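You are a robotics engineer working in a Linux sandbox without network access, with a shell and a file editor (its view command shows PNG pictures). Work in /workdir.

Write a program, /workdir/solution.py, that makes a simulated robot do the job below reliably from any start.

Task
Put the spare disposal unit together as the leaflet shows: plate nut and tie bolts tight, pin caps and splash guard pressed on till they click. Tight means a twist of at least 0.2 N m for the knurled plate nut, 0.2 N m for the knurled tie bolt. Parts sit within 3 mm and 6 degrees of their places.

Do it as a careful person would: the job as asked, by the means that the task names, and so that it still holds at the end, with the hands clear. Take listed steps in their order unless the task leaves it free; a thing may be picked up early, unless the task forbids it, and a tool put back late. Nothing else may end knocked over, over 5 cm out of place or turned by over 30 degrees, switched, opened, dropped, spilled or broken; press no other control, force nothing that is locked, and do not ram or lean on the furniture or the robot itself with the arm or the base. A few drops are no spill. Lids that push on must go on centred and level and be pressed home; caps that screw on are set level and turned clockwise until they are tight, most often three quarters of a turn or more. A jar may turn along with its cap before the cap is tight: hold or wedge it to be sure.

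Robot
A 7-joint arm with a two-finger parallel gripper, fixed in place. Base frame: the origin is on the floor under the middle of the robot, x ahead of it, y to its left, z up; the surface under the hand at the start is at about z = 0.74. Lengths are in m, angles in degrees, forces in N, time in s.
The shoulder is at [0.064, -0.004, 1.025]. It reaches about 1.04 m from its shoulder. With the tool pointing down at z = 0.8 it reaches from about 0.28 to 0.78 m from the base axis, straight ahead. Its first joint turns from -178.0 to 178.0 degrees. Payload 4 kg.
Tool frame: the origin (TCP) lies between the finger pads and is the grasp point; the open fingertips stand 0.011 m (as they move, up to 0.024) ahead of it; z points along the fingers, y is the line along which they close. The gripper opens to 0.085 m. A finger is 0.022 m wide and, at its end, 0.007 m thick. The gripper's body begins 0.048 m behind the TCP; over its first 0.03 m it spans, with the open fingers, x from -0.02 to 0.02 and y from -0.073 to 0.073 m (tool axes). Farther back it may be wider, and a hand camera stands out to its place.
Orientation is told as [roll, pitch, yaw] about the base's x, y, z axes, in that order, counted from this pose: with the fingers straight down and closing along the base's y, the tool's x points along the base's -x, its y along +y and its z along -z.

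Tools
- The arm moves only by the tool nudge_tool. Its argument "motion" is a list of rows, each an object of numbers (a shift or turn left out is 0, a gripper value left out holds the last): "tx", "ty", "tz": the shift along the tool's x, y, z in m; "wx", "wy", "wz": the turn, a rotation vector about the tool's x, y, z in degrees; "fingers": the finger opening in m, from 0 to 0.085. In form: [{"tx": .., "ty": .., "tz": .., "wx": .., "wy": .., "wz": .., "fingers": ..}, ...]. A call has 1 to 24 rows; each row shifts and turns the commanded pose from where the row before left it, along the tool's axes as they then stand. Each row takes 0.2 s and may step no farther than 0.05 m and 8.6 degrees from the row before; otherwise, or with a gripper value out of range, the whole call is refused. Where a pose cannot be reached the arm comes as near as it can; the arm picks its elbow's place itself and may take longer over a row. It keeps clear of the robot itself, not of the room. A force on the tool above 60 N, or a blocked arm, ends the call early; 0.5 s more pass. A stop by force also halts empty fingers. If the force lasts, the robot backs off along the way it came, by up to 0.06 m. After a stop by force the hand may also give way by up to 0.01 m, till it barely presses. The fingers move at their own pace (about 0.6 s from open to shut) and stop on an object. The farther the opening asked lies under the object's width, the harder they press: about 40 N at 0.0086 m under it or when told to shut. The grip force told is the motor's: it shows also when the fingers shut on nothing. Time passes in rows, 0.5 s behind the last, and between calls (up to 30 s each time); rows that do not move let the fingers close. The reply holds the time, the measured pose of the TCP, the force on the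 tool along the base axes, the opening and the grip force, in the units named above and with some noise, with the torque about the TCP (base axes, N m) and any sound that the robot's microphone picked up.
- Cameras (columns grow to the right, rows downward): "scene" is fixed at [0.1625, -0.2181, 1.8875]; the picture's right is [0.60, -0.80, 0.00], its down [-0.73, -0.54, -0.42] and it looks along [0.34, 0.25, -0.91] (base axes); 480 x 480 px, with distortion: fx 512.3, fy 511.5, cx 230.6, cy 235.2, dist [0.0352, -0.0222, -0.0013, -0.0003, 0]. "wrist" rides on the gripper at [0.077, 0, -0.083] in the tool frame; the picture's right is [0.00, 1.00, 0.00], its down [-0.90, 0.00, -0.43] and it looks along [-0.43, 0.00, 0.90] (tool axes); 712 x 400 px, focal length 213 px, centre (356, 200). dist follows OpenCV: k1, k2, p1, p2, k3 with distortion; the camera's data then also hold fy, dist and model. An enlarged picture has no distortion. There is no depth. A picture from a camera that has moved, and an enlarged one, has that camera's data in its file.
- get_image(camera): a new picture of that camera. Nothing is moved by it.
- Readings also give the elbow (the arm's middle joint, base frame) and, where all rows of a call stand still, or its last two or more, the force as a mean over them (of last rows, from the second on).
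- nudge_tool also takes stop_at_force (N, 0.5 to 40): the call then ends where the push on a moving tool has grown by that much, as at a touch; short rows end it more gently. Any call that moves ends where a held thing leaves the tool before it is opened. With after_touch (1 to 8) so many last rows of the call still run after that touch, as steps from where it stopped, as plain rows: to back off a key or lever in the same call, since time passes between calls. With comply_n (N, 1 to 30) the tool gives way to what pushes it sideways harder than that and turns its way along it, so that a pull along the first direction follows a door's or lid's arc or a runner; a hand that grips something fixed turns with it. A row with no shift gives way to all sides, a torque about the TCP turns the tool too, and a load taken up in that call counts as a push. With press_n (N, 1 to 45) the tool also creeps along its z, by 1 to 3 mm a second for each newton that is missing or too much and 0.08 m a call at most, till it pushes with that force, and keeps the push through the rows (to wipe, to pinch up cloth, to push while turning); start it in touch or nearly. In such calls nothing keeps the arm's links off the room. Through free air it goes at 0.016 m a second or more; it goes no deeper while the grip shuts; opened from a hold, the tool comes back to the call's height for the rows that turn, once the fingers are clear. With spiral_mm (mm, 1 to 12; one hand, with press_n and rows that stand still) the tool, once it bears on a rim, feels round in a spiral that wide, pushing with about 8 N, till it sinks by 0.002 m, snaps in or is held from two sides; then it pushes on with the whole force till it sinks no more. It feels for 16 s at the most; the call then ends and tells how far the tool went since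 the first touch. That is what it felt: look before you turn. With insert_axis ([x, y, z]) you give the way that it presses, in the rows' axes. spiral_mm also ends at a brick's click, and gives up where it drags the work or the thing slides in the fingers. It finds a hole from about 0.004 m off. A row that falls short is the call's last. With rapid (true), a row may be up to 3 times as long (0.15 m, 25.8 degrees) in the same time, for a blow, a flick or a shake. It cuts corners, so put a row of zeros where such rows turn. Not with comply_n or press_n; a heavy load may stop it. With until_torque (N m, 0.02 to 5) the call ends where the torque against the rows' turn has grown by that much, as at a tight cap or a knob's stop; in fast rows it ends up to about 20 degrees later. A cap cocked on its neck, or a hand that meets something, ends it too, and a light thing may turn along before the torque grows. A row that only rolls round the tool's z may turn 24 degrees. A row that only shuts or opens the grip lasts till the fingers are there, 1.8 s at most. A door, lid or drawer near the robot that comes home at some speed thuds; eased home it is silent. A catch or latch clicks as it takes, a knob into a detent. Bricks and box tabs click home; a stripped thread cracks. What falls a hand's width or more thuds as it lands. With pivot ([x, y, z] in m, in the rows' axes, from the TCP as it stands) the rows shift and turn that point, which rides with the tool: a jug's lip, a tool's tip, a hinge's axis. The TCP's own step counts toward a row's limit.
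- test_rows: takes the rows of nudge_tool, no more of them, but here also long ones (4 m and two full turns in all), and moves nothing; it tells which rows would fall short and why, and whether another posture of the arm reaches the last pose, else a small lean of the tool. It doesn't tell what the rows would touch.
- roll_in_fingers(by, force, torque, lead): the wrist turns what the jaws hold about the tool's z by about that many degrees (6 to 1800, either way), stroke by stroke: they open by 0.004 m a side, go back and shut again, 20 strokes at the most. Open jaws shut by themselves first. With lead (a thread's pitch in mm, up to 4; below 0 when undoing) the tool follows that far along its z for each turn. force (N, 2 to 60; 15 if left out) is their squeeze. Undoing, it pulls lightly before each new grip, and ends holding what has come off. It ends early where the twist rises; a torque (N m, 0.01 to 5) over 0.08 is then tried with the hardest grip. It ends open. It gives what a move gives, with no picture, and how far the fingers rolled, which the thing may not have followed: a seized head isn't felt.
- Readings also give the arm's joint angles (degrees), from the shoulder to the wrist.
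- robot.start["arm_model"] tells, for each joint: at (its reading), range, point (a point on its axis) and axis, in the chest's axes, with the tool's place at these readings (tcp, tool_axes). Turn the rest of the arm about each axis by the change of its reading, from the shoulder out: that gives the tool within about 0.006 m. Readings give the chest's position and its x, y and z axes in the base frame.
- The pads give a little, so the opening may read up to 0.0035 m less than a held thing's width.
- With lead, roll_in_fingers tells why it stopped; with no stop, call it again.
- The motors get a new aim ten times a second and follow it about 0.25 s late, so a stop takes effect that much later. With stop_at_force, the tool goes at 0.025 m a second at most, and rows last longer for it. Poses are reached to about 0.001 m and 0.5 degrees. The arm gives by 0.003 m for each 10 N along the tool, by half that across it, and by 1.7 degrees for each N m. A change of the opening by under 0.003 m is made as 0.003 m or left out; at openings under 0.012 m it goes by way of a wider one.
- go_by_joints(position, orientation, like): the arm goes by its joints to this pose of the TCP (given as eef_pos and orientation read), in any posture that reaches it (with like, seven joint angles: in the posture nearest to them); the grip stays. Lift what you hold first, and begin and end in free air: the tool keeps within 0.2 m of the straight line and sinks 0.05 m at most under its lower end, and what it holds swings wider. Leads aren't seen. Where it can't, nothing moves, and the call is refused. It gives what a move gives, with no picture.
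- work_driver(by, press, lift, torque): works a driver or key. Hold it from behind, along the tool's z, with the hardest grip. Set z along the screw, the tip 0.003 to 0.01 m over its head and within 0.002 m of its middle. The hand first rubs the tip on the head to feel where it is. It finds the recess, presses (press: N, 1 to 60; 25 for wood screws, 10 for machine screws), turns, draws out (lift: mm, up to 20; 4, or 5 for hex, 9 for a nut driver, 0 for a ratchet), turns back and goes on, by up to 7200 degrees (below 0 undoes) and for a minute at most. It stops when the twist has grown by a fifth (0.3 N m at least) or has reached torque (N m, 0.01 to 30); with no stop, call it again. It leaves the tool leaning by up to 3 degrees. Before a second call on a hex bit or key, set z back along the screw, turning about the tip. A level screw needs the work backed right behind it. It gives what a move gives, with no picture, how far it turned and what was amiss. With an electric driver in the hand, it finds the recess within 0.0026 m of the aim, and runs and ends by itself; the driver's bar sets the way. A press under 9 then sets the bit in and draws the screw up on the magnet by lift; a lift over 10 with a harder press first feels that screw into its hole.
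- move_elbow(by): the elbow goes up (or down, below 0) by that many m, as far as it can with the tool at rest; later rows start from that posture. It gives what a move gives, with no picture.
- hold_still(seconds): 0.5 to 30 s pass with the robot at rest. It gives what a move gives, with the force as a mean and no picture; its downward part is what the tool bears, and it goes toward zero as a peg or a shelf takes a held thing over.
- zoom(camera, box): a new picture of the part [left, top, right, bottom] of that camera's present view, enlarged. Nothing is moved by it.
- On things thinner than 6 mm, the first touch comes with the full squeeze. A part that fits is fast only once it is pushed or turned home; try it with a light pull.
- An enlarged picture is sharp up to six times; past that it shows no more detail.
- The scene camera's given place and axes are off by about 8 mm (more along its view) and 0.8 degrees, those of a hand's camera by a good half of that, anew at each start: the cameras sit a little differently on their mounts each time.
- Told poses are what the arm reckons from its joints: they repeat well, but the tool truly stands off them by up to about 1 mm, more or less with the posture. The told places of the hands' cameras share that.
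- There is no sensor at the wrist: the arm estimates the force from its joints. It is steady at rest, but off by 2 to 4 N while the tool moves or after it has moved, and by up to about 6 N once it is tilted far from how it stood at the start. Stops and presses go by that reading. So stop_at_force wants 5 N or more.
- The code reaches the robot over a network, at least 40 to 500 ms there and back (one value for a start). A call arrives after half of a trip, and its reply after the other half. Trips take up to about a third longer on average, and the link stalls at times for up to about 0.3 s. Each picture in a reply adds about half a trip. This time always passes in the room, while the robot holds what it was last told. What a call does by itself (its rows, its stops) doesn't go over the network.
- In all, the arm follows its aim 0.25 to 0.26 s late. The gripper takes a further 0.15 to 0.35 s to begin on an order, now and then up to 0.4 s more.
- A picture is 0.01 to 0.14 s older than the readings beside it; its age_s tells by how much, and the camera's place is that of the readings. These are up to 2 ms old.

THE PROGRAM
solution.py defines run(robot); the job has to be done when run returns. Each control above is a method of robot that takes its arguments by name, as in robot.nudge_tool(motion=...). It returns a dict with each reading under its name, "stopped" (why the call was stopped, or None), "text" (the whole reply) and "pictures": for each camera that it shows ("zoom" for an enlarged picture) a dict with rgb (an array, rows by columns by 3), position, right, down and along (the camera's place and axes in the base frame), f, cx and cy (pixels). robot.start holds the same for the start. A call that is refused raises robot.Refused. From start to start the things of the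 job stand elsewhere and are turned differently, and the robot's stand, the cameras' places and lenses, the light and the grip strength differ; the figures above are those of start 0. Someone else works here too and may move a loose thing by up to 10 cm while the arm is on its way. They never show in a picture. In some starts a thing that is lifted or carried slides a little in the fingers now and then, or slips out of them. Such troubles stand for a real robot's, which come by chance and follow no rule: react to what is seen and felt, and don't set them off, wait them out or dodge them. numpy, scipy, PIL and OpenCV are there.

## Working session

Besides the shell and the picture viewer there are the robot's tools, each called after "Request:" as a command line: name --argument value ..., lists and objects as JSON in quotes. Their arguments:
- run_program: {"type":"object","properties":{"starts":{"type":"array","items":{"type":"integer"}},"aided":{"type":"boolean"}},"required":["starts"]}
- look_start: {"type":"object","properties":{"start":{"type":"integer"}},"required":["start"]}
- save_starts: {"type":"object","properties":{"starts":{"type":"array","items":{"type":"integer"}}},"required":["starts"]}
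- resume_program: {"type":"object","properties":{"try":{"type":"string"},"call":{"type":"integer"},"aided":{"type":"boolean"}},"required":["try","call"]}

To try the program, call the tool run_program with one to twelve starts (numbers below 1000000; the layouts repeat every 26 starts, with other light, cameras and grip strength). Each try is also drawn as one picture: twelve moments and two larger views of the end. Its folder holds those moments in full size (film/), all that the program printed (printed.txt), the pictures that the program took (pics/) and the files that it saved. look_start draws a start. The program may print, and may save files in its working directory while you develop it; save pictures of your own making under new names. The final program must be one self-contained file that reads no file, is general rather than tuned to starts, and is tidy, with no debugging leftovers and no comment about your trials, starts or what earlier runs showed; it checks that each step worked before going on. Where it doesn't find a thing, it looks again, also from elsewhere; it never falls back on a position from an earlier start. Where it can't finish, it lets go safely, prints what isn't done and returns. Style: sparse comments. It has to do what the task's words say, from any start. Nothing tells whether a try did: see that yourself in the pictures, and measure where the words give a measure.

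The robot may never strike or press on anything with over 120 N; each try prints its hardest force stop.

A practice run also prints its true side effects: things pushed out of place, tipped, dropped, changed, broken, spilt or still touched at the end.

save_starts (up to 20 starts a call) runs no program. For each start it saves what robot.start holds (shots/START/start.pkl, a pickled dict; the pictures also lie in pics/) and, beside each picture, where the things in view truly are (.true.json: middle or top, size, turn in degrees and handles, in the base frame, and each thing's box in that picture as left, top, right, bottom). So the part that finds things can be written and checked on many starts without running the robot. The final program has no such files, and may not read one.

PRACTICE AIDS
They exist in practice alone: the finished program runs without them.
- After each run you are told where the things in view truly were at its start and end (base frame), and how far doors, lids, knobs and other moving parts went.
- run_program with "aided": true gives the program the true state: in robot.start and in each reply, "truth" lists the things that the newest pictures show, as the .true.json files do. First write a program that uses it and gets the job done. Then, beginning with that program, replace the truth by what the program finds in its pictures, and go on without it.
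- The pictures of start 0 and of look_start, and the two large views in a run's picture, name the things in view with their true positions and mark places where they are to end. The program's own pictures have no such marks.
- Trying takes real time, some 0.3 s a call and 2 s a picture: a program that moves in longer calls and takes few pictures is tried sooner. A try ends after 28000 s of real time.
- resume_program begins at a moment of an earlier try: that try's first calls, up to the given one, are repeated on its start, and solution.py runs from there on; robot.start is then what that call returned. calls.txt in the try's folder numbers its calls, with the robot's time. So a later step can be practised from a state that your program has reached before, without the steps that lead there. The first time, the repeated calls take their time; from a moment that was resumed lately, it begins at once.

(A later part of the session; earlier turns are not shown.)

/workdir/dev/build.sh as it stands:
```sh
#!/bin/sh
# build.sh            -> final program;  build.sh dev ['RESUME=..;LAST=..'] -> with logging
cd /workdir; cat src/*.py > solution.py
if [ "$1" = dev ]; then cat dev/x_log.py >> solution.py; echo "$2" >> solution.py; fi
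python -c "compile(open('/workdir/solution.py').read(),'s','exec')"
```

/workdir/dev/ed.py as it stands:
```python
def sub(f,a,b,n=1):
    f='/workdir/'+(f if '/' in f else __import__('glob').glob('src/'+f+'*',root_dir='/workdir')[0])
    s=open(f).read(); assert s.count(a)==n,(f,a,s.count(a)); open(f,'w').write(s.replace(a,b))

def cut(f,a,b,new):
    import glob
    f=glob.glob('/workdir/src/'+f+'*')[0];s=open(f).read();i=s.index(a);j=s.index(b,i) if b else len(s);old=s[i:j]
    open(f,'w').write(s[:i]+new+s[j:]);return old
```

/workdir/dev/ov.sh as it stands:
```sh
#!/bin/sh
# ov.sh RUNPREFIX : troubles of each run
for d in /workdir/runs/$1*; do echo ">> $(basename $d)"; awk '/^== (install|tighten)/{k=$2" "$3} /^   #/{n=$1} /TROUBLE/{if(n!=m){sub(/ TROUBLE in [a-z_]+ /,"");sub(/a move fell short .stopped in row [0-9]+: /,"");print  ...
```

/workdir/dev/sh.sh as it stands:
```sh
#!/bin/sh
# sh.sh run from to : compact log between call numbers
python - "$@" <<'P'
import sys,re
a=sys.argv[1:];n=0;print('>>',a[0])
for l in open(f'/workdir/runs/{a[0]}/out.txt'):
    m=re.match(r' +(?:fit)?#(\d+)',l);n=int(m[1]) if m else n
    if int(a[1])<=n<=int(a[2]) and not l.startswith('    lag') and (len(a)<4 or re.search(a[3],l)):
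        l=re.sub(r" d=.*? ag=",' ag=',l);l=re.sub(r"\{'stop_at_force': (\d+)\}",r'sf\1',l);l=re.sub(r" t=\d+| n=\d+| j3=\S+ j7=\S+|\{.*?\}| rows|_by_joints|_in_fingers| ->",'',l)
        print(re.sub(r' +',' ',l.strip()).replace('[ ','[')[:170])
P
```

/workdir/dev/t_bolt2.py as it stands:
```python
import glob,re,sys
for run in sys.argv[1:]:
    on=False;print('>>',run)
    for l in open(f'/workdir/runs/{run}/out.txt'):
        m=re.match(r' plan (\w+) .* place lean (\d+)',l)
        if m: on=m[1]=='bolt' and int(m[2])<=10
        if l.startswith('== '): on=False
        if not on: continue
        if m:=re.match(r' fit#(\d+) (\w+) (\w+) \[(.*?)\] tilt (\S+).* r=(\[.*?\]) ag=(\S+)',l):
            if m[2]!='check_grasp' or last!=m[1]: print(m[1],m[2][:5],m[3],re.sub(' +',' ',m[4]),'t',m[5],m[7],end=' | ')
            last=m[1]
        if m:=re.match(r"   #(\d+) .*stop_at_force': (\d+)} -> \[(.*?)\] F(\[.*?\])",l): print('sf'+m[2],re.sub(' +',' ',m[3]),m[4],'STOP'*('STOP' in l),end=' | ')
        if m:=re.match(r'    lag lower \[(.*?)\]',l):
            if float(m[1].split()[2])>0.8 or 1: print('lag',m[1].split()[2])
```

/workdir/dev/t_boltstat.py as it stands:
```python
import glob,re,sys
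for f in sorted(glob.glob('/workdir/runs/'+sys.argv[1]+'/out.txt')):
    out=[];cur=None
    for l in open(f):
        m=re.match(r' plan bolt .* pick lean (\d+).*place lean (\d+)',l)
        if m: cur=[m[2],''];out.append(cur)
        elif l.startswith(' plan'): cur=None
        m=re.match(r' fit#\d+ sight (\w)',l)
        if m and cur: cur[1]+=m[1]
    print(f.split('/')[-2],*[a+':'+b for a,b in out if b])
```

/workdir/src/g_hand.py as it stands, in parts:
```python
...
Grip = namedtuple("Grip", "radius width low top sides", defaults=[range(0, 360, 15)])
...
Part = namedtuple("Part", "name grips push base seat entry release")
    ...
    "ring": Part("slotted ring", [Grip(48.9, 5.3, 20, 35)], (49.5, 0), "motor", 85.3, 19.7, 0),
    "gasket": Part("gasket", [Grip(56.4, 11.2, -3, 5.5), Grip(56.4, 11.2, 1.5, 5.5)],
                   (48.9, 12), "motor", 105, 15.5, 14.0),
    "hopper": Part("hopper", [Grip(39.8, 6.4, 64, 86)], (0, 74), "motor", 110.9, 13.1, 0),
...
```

```bash
cd /workdir; python dev/t_boltstat.py '039*'; python dev/t_bolt2.py 039_start125 | cut -c1-240; dev/ov.sh 039; dev/sh.sh 037_start135 252 304 'fit.*(sight|check)|STOP|sf' | cut -c1-130 | head -60
```

```text
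039_start125 50:b 0:hm 60:hm
>> 039_start125
518 confi bolt 430.61 -98.61 746.1  t 3.7 0.54 | sf8  427.2 -104.2 845.6 [0.4, 0.4, -2.1]  | 527 check bolt 612.33 167.94 947.93 t 1.4 0.70 | sf8  614.2 169.3 1024.5 [-0.4, 0.5, -2.6]  | lag 0.31
529 check bolt 614.22 169.14 924.33 t 0.2 0.68 | 530 sight hopper 574.49 100.51 850.24 t 0.1 0.78 | sf8 614.4 169.4 996.  [-1.8, 0.5, -1.4]  | lag -0.19
sf8 613.7 168.1 954.5 [-0.4, 0.3, -2.7]  | lag 1.01
sf8 613.8 168.3 955.  [-0.1, 0.3, -2.7]  | lag 1.07
535 sight motor 574.34 99.76 740.07 t 0.0 0.79 | sf8 614. 168.5 941.5 [-3.2, 0.5, -1.9]  | lag -0.12
540 inspe bolt 615.03 169.58 843.58 t 0.2 0.60 | 540 inspe bolt 613.55 168.16 843.99 t 1.7 0.57 | 
>> 039_start125
#486 regrasp bolt
END real 740.2428553104401 cpu 12.640044589
>> 037_start135
fit#252 check_grasp gasket [511.71 -370.08 866.6 ] tilt 0.1 yaw -30.0 ag=0.87
fit#252 check_grasp gasket [511.71 -370.08 866.59] tilt 0.1 yaw -30.0 ag=0.88
fit#253 sight motor [512.39 -370.09 739.79] tilt 0.0 yaw -134.9 ag=0.83
fit#258 check_grasp gasket [512.69 -369.57 866.11] tilt 0.1 yaw -30.0 ag=0.87
fit#258 check_grasp gasket [512.69 -369.57 866.11] tilt 0.1 yaw -30.0 ag=0.87
fit#259 sight motor [512.48 -369.76 739.8 ] tilt 0.0 yaw -134.9 ag=0.83
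fit#264 check_grasp gasket [511.85 -369.84 866.61] tilt 0.1 yaw -29.9 ag=0.88
fit#264 check_grasp gasket [511.85 -369.85 866.58] tilt 0.1 yaw -30.0 ag=0.87
fit#265 sight motor [512.5 -370.09 739.97] tilt 0.0 yaw -134.9 ag=0.83
#267 3 sf8 [497.2 -315.6 884.3] F[0.6, 1.4, 1.9] w=10.4/22 stopped in row 3 (force) STOP
fit#271 check_grasp gasket [511.28 -370.16 865.55] tilt 0.1 yaw -29.9 ag=0.88
fit#271 check_grasp gasket [511.28 -370.16 865.55] tilt 0.1 yaw -29.9 ag=0.88
fit#272 sight motor [512.43 -370.06 739.83] tilt 0.0 yaw -134.9 ag=0.85
#274 3 sf8 [499.8 -314.8 884.3] F[-1.0, 0.2, 1.6] w=10.4/22 stopped in row 3 (force) STOP
fit#278 check_grasp gasket [512.83 -369.78 865.72] tilt 0.1 yaw -29.9 ag=0.87
fit#278 check_grasp gasket [512.83 -369.78 865.73] tilt 0.1 yaw -29.9 ag=0.87
fit#279 sight motor [512.33 -370.01 739.85] tilt 0.0 yaw -134.9 ag=0.82
#281 3 sf8 [497.8 -315.5 884.1] F[0.8, 0.9, 2.4] w=10.4/22 stopped in row 3 (force) STOP
fit#285 check_grasp gasket [512.58 -370.95 866.04] tilt 0.1 yaw -29.9 ag=0.88
fit#285 check_grasp gasket [512.58 -370.96 866.03] tilt 0.1 yaw -29.9 ag=0.88
fit#286 sight motor [512.51 -370.05 739.89] tilt 0.0 yaw -134.9 ag=0.83
fit#291 check_grasp gasket [512.05 -369.06 865.92] tilt 0.1 yaw -29.7 ag=0.89
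fit#291 check_grasp gasket [512.05 -369.06 865.9 ] tilt 0.1 yaw -29.9 ag=0.89
fit#292 sight motor [512.44 -369.93 739.86] tilt 0.0 yaw -134.9 ag=0.83
#294 3 sf8 [496. -315.8 884.2] F[-0.7, 1.2, 3.6] w=10.4/22 stopped in row 3 (force) STOP
fit#298 check_grasp gasket [510.46 -370.19 866.01] tilt 0.1 yaw -29.7 ag=0.88
fit#298 check_grasp gasket [510.46 -370.18 866.01] tilt 0.1 yaw -29.7 ag=0.88
fit#299 sight motor [512.49 -369.95 739.93] tilt 0.0 yaw -134.9 ag=0.86
```

```bash
cd /workdir; awk '/#24[0-9] |#25[0-9] |lag/' runs/037_start135/out.txt | awk '/#24[0-9] /{p=1} p&&n<26{print substr($0,1,190);n++}'; dev/sh.sh 037_start135 300 340 'fit|STOP|TROUBLE in install|f=' | cut -c1-130 | uniq | head -24; for d in runs/03[567]*; do awk '/^== install/{g=($3=="gasket")} g&&/lag lower/{gsub(/[\[\]]/," ");n++; if(n%2==0) printf "%s ",$5}' $d/out.txt; echo -n "| "; done
```

```text
   #240 t=621 5 rows  -> [ 724.3 -153.5  818.4] F[0.4, 0.2, 2.1] w=20.9/0 j3=0 j7=-122   
 fit#241 confirm gasket [ 764.1  -194.11  751.96] tilt 0.0 yaw -0.0 d=[-0.  0. -0.] tool d=[-0.  0.  0.] r=[ 0. -0.  0.] ag=0.90 n=316 
   #242 t=623 2 rows  -> [ 724.3 -154.7  804.8] F[1.0, 0.2, 0.6] w=20.9/0 j3=0 j7=-122   
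   #243 t=625 7 rows {'stop_at_force': 8} -> [ 724.5 -154.7  772.7] F[1.5, 0.6, 1.1] w=20.9/0 j3=0 j7=-122   
   #244 t=626 1 rows f=2.2  -> [ 724.5 -154.7  773.1] F[1.5, 0.5, 1.2] w=10.7/23 j3=0 j7=-122   
   #245 t=628 4 rows  -> [ 724.3 -154.   817.8] F[0.0, 0.2, 0.6] w=10.7/23 j3=1 j7=-122   
   #246 t=630 5 rows  -> [ 626.5 -216.9  818.1] F[1.2, 0.3, 0.7] w=10.7/23 j3=1 j7=-123   
   #247 t=632 5 rows  -> [ 626.3 -217.   925.5] F[1.0, 0.6, 1.4] w=10.7/23 j3=2 j7=-122   
   #248 t=633 go_by_joints  -> [ 498.2 -315.5  925.3] F[1.3, 0.0, 1.8] w=10.4/22 j3=-0 j7=-129   
   #249 t=634 2 rows  -> [ 497.4 -315.5  902.8] F[-0.1, -0.3, 1.1] w=10.4/22 j3=0 j7=-129   
 fit#250 check_grasp gasket [ 511.29 -370.12  881.66] tilt 0.1 yaw -30.0 d=[0.02 0.13 0.26] tool d=[-0.05  0.12 -0.26] r=[ 0.01 -0.21 -0.02] ag=0.87 n=279 
 fit#250 check_grasp gasket [ 511.26 -370.05  881.73] tilt 0.1 yaw -30.1 d=[ 0.11 -0.28 -0.17] tool d=[-0.04 -0.3   0.17] r=[ 0.   -0.17 -0.01] ag=0.87 n=281 
   #251 t=636 4 rows {'stop_at_force': 8} -> [ 498.  -315.4  887.3] F[0.2, 0.1, 1.2] w=10.4/22 j3=0 j7=-129   
    lag lower [-0.28 -0.23 -0.06] [ 0.02 -0.1   0.07]
 fit#252 check_grasp gasket [ 511.71 -370.08  866.6 ] tilt 0.1 yaw -30.0 d=[ 0.01 -0.18  0.02] tool d=[ 0.04 -0.18 -0.02] r=[ 0.   -0.01  0.02] ag=0.87 n=281 
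 fit#252 check_grasp gasket [ 511.71 -370.08  866.59] tilt 0.1 yaw -30.0 d=[ 0.01 -0.18  0.01] tool d=[ 0.04 -0.18 -0.01] r=[ 0.02 -0.01 -0.  ] ag=0.88 n=280 
 fit#253 sight motor [ 512.39 -370.09  739.79] tilt 0.0 yaw -134.9 d=[ 0.14 -0.14 -0.07] tool d=[-0.1  -0.17  0.07] r=[-0.  0.  0.] ag=0.83 n=237 
   #254 t=639 2 rows  -> [ 498.1 -315.6  884.6] F[-0.2, 0.1, 0.8] w=10.4/22 j3=0 j7=-129   
    lag move [-0.13 -0.16  0.44] [ 0.02 -0.12  0.03]
   #255 t=640 3 rows {'stop_at_force': 8} -> [ 498.2 -315.4  884.3] F[-2.8, 1.8, 7.5] w=10.4/22 j3=0 j7=-129   
    lag lower [-0.03  0.04  4.64] [-0.15 -0.26  0.03]
   #256 t=641 3 rows  -> [ 499.1 -315.4  890.1] F[0.3, -0.1, 1.2] w=10.4/22 j3=0 j7=-129   
    lag move [ 0.87  0.04 -0.06] [ 0.02 -0.12  0.03]
   #257 t=642 1 rows {'stop_at_force': 8} -> [ 499.  -315.3  887.3] F[1.3, -0.4, 1.1] w=10.4/22 j3=0 j7=-129   
    lag lower [0.77 0.14 0.14] [ 0.02 -0.12  0.03]
 fit#258 check_grasp gasket [ 512.69 -369.57  866.11] tilt 0.1 yaw -30.0 d=[ 0.06 -0.07 -0.01] tool d=[-0.04 -0.08  0.01] r=[-0.06  0.   -0.02] ag=0.87 n=278 
>> 037_start135
TROUBLE in install it does not go into its place
#308 1 f=19.2 [534.6 -180.7 764.5] F[-1.0, 0.1, 1.3] w=19.7/0
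#310 4 f=85.0 [534.4 -180.4 865. ] F[0.7, 0.1, 0.2] w=85.3/0
fit#322 relocate motor [512.49 -369.98 739.97] tilt 0.0 yaw -135.0 ag=0.87
#323 2 f=21.2 [500.8 -360.5 945.9] F[1.0, 0.5, 0.5] w=21.2/0
fit#326 confirm gasket [573.75 -220.81 739.9 ] tilt 0.0 yaw -0.0 ag=0.91
#329 1 f=2.2 [545.6 -172. 765. ] F[-1.4, 0.6, 1.1] w=10.7/21
fit#334 check_grasp gasket [512.11 -369.87 881.94] tilt 0.5 yaw -15.0 ag=0.87
fit#334 check_grasp gasket [512.11 -369.87 881.92] tilt 0.5 yaw -14.9 ag=0.86
fit#336 check_grasp gasket [513.64 -369.05 866.32] tilt 0.2 yaw -15.0 ag=0.89
fit#336 check_grasp gasket [513.64 -369.06 866.25] tilt 0.3 yaw -14.9 ag=0.89
fit#337 sight motor [512.73 -370.01 739.9 ] tilt 0.0 yaw -134.9 ag=0.88
#340 1 f=19.2 [498.9 -315.1 884.1] F[1.1, 1.2, 0.6] w=18.8/0
-0.78 | -0.16 | | 0.08 | 0.54 | -0.04 | -0.16 | -0.1 | -0.15 | -0.26 | 4.01 3.96 2.84 1.93 -0.35 | -0.5 | -0.5 | 0.2 | 0.52 | -0.37 | 0.24 | 0.13 | 0.56 | | 4.64 4.58 4.35 4.5 4.55 4.5 4.39 4.53 0.87 | -0.12 | -0.43 | -0.15 | -0.1 | -0.36 | 
```

```bash
cd /workdir; for d in runs/03[567]*; do awk '/^== install/{g=($3=="gasket")} g&&/ plan gasket/{match($0,/pick lean [0-9]+/);l=substr($0,RSTART+10,RLENGTH-10)} g&&/f=2.2/{match($0,/-> \[[^]]*\]/);s=substr($0,RSTART+4,RLENGTH-5);split(s,a," ");printf "%s@%s ",a[3],l}' $d/out.txt; echo -n "| "; done; cd dev; cat > /tmp/e2.py <<'E'
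from ed import *
sub('g_','''    "gasket": Part("gasket", [Grip(56.4, 11.2, -3, 5.5), Grip(56.4, 11.2, 1.5, 5.5)],
                   (48.9, 12), "motor", 105, 15.5, 14.0),''','''    "gasket": Part("gasket", [Grip(56.4, 11.2, 1.5, 5.5)], (48.9, 12), "motor", 105, 15.5, 14.0),''')
E
PYTHONPATH=.:$PYTHONPATH python /tmp/e2.py; echo; cd ..; for r in 037_start138:136:146 037_start128:228:250 037_start139:484:520; do IFS=: read a b c <<<$r; dev/sh.sh $a $b $c 'fit|STOP|TROUBLE in install|f=|sure' | cut -c1-135 | uniq | head -22; done
```

```text
779.8@8 | 779.4@8 | | 779.1@8 | 779.6@8 | 779.3@8 | 778.9@8 | 779.@8 | 780.6@15 | 779.4@8 | 779.6@8 889.9@5 889.9@5 | 780.@8 | 780.5@8 | 779.7@8 | 778.4@0 779.9@8 783.2@8 777.8@0 | 779.5@8 | 778.3@0 | 781.1@22 | 779.8@8 | | 773.1@0 765.@0 | 779.@8 | 779.4@8 | 779.3@8 | 780.2@8 | 780.@8 | 
>> 037_start138
#136 2 f=36.8 [575.4 131. 924.3] F[1.0, -0.5, -1.7] w=35.2/0
fit#140 confirm lug [560.5 567.8 739.62] tilt 0.0 yaw 43.8 ag=0.85
sure 0.70
#143 1 f=17.8 [559.5 567.2 766.5] F[0.1, -1.4, 1.0] w=18.4/0
TROUBLE in install the fingers did not close on it
#144 1 f=26.4 [559.5 567.2 766.5] F[0.1, -1.4, 1.0] w=26.4/0
#146 3 f=85.0 [559.5 567.1 865.3] F[-0.5, -0.8, 0.0] w=85.2/0
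>> 037_start128
#229 1 f=2.2 [657.4 285. 778.4] F[-0.6, -1.2, 1.7] w=10.9/31
#230 4 [657.5 285.4 822.4] F[-1.2, 0.0, -1.3] w=2.1/0 stopped in row 4: the held thing left the tool; the commanded pose is now the mea
TROUBLE in install a move fell short (stopped in row 4: the held thing left the tool; the commanded pose is now the measured one)
#231 1 f=10.1 [657.6 285.6 822.7] F[-1.4, 0.0, -1.2] w=10.1/0
#233 2 f=85.0 [657.8 285.3 863.6] F[-1.2, -0.4, -0.8] w=85.1/0
fit#237 confirm gasket [675.96 351.76 751.42] tilt 0.0 yaw 0.0 ag=0.90
sure 0.90
#238 2 f=21.2 [621.1 390.1 975.3] F[-0.6, 0.0, -0.7] w=21.3/0
fit#241 confirm gasket [676.38 352.03 751.97] tilt 0.0 yaw -0.0 ag=0.91
sure 0.91
#244 1 f=2.2 [724.4 323.1 779.9] F[0.5, -0.2, 1.6] w=2.8/0
TROUBLE in install the fingers did not close on it
#245 1 f=10.8 [724.4 323. 779.9] F[0.4, -0.4, 1.5] w=10.9/0
#247 3 f=85.0 [724.9 323.2 865.9] F[-0.8, 0.1, -0.1] w=85.1/0
>> 037_start139
#484 1 f=4.4 [464.4 -402.6 769.2] F[1.0, 2.3, -0.6] w=13.6/35
#487 go [612.1 -45.8 1006. ] F[1.2, 3.7, -0.8] w=3.7/0 stopped: the held thing left the tool; the commanded pose is now the measured on
TROUBLE in install a move fell short (the held thing left the tool; the commanded pose is now the measured one)
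#488 1 f=11.7 [612.3 -51.6 1005.4] F[2.4, 0.1, -0.2] w=11.5/0
#490 2 f=85.0 [611.9 -51.5 1046.1] F[0.0, 1.1, -1.5] w=85.3/0
fit#502 relocate hopper [623.97 50.2 850.51] tilt 0.2 yaw 30.2 ag=0.85
fit#506 confirm mount [625.93 50.39 937.07] tilt 0.0 yaw -0.0 ag=0.29
sure 0.29
fit#507 confirm mount [625.99 50.37 937.07] tilt 0.0 yaw -0.0 ag=0.26
sure 0.26
fit#508 confirm mount [620.85 34.83 937.09] tilt 0.0 yaw 0.0 ag=0.24
sure 0.24
fit#512 confirm mount [646.79 37.84 904.84] tilt 0.0 yaw -0.0 ag=0.31
sure 0.30
fit#513 confirm mount [636.18 46.5 937.35] tilt 0.0 yaw 0.0 ag=0.31
sure 0.31
fit#514 confirm mount [650.91 26.77 904.69] tilt 0.0 yaw -0.0 ag=0.29
sure 0.29
fit#514 propped mount [633.92 46.9 883.21] tilt 18.6 yaw -0.6 ag=0.37
fit#514 propped mount [635.92 50.98 868.55] tilt 47.0 yaw -3.6 ag=0.30
fit#514 propped mount [635.82 51.73 868.55] tilt 46.6 yaw 4.6 ag=0.39
```

```bash
cd /workdir; grep -hE "stock.*block|confirm block" runs/037_start133/out.txt runs/037_start136/out.txt | sed -E 's/.*(block\[[^]]*\]).*/\1/' | cut -c1-90; dev/sh.sh 037_start133 287 370 'fit|STOP|==|plan' | cut -c1-150 | uniq | head -40
```

```text
 stock 38.3s motor[633  -9 802] missing ['hopper', 'block', 'guard', 'gasket', 'ring', 'mo
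 stock 5.7s gasket[692 335 755] rack[692 335 746] missing ['hopper', 'block', 'guard', 'ri
block[ 511 -210  760]
 fit#293 confirm block [ 510.72 -209.87  739.72] tilt 0.0 yaw 73.0 d=[-0.  0. -0.] tool d=
 fit#343 confirm block [ 510.75 -210.33  739.58] tilt 0.0 yaw 73.0 d=[-0. -0. -0.] tool d=
 stock 34.4s motor[592  94 802] missing ['hopper', 'block', 'guard', 'gasket', 'ring', 'mo
 stock 5.6s gasket[627 334 755] rack[627 334 746] missing ['hopper', 'block', 'guard', 'ri
block[424 -95 760]
 fit#273 confirm block [424.97 -94.02 739.53] tilt 0.0 yaw 96.9 d=[-0.  0. -0.] tool d=[-0
 fit#293 confirm block [424.76 -94.05 739.01] tilt 0.0 yaw 96.9 d=[-0. -0. -0.] tool d=[-0
 fit#341 confirm block [425.27 -94.28 738.93] tilt 0.0 yaw 96.9 d=[-0. -0. -0.] tool d=[0.
>> 037_start133
fit#288 inspect hopper [625.69 0.49 850.87] tilt 0.1 yaw 30.2 ag=0.87
== install bolt (call 288, real 996)
plan bolt None 0.0s
== regrasp bolt (call 288, real 996)
fit#293 confirm block [510.72 -209.87 739.72] tilt 0.0 yaw 73.0 ag=0.94
plan bolt None 0.0s
plan bolt [540.39 -120.94 742.57] tilt 82.6 yaw -29.3 pick lean 3 q=[-17. 54. 0. 74. -1. 54. -12.] place lean 3 q=[16. 46. 0. 93. -1. 43. -16.] 0.3s
fit#297 confirm bolt [539.89 -120.86 742.59] tilt 82.6 yaw -29.2 ag=0.77
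== set_down (call 301, real 1018)
plan bolt [451.18 143. 742.59] tilt 82.6 yaw 0.0 pick lean 27 q=[20. 62. 0. 61. 4. 83. 154.] place lean 60 q=[-31. 38. 0. 112. -98. 50. -35.] 0.1s
fit#312 confirm bolt [451.69 144.61 742.57] tilt 82.6 yaw -0.1 ag=0.71
fit#322 check_grasp bolt [668.06 -69.11 947.71] tilt 1.1 yaw 43.9 ag=0.87
fit#322 check_grasp bolt [668.09 -69.1 947.71] tilt 0.9 yaw 43.9 ag=0.86
fit#324 check_grasp bolt [665.87 -69.09 924.13] tilt 0.2 yaw 44.0 ag=0.86
fit#324 check_grasp bolt [664.54 -69.76 924.02] tilt 0.6 yaw 44.0 ag=0.89
fit#325 sight hopper [625.87 0.28 850.14] tilt 0.1 yaw 30.2 ag=0.65
fit#329 check_grasp bolt [663.69 -69.23 851.88] tilt 0.8 yaw 44.0 ag=0.89
fit#329 check_grasp bolt [663.69 -69.22 851.88] tilt 0.5 yaw 44.0 ag=0.90
fit#331 check_grasp bolt [664.6 -69.34 850.03] tilt 0.3 yaw 44.0 ag=0.91
fit#331 check_grasp bolt [664.6 -69.34 850.03] tilt 0.2 yaw 44.0 ag=0.92
fit#332 sight motor [625.33 -0.39 739.63] tilt 0.0 yaw -89.7 ag=0.95
fit#337 inspect bolt [665.71 -69.63 841.44] tilt 0.2 yaw 44.0 ag=0.90
fit#337 inspect bolt [670.94 -66.79 844.79] tilt 5.8 yaw 44.1 ag=0.62
== install bolt (call 337, real 1096)
plan bolt None 0.3s
== regrasp bolt (call 337, real 1096)
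fit#343 confirm block [510.75 -210.33 739.58] tilt 0.0 yaw 73.0 ag=0.94
plan bolt [541.31 -242.1 742.58] tilt 82.6 yaw 69.2 pick lean 27 q=[-9. 61. 0. 65. 20. 74. -106.] place lean 60 q=[-57. 61. 0. 85. -53. 78. -31.] 0.1s
fit#347 confirm bolt [541.98 -241.38 742.53] tilt 82.6 yaw 68.7 ag=0.63
fit#356 check_grasp bolt [510.86 -210.86 947.61] tilt 0.3 yaw 43.0 ag=0.81
fit#356 check_grasp bolt [507.15 -216.55 949.24] tilt 15.0 yaw 42.5 ag=0.88
fit#359 check_grasp bolt [511.04 -209.1 798.58] tilt 0.8 yaw 44.3 ag=0.85
fit#359 check_grasp bolt [504.18 -219.4 801.68] tilt 12.7 yaw 42.6 ag=0.91
fit#360 sight block [510.75 -210.61 739.46] tilt 0.0 yaw 73.0 ag=0.84
plan bolt [510.75 -210.61 745.46] tilt 0.0 yaw 44.3 pick lean 0 q=[-25. 38. 0. 93. -0. 50. -36.] place lean 0 q=[7. 46. 0. 56. -0. 78. -36.] 0.3s
fit#368 confirm bolt [510.15 -211.64 745.57] tilt 4.1 yaw 44.3 ag=0.55
```

```bash
cd /workdir; cp -r src keep/src_040; dev/build.sh; cp solution.py keep/solution_040.py; wc solution.py; grep -nE "open\(|pickle|truth|DEPTH|print\(" solution.py; python -m pyflakes solution.py 2>&1 | head; awk 'length>120' solution.py; cd dev; PYTHONPATH=.:$PYTHONPATH timeout 500 python t_plan.py '[0,5,11,14,16,22,25]' 2>&1 | tail
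```

```text
 2022 12571 99259 solution.py
2018:        print("The disposal unit is put together.")
2021:        print("Stopped, as %s. Not done: %s." % (trouble, ", ".join(undone).replace("_", " ")))
python3.13: No module named pyflakes
0 calls 334 room 2 cpu 15 ring:3s h60/7 h60/3 h60/6
5 calls 371 room 1 cpu 20 ring:3s detour:bolt h50/4 bolt:3s detour:bolt h50/4 h50/5
11 calls 354 room 3 cpu 18 ring:4s h60/5 detour:bolt h60/6 bolt:3s h60/3
14 calls 351 room 3 cpu 17 ring:3s h60/3 h50/4 detour:bolt h60/3
16 calls 370 room 2 cpu 23 ring:4s b50/13 h0/8 detour:bolt h60/6 bolt:8s h60/6
22 calls 371 room 0 cpu 21 detour:bolt h60/5 bolt:7s detour:bolt h60/3 bolt:3s h40/7
25 calls 335 room 1 cpu 15 ring:4s h50/11 h50/4 h60/3
```

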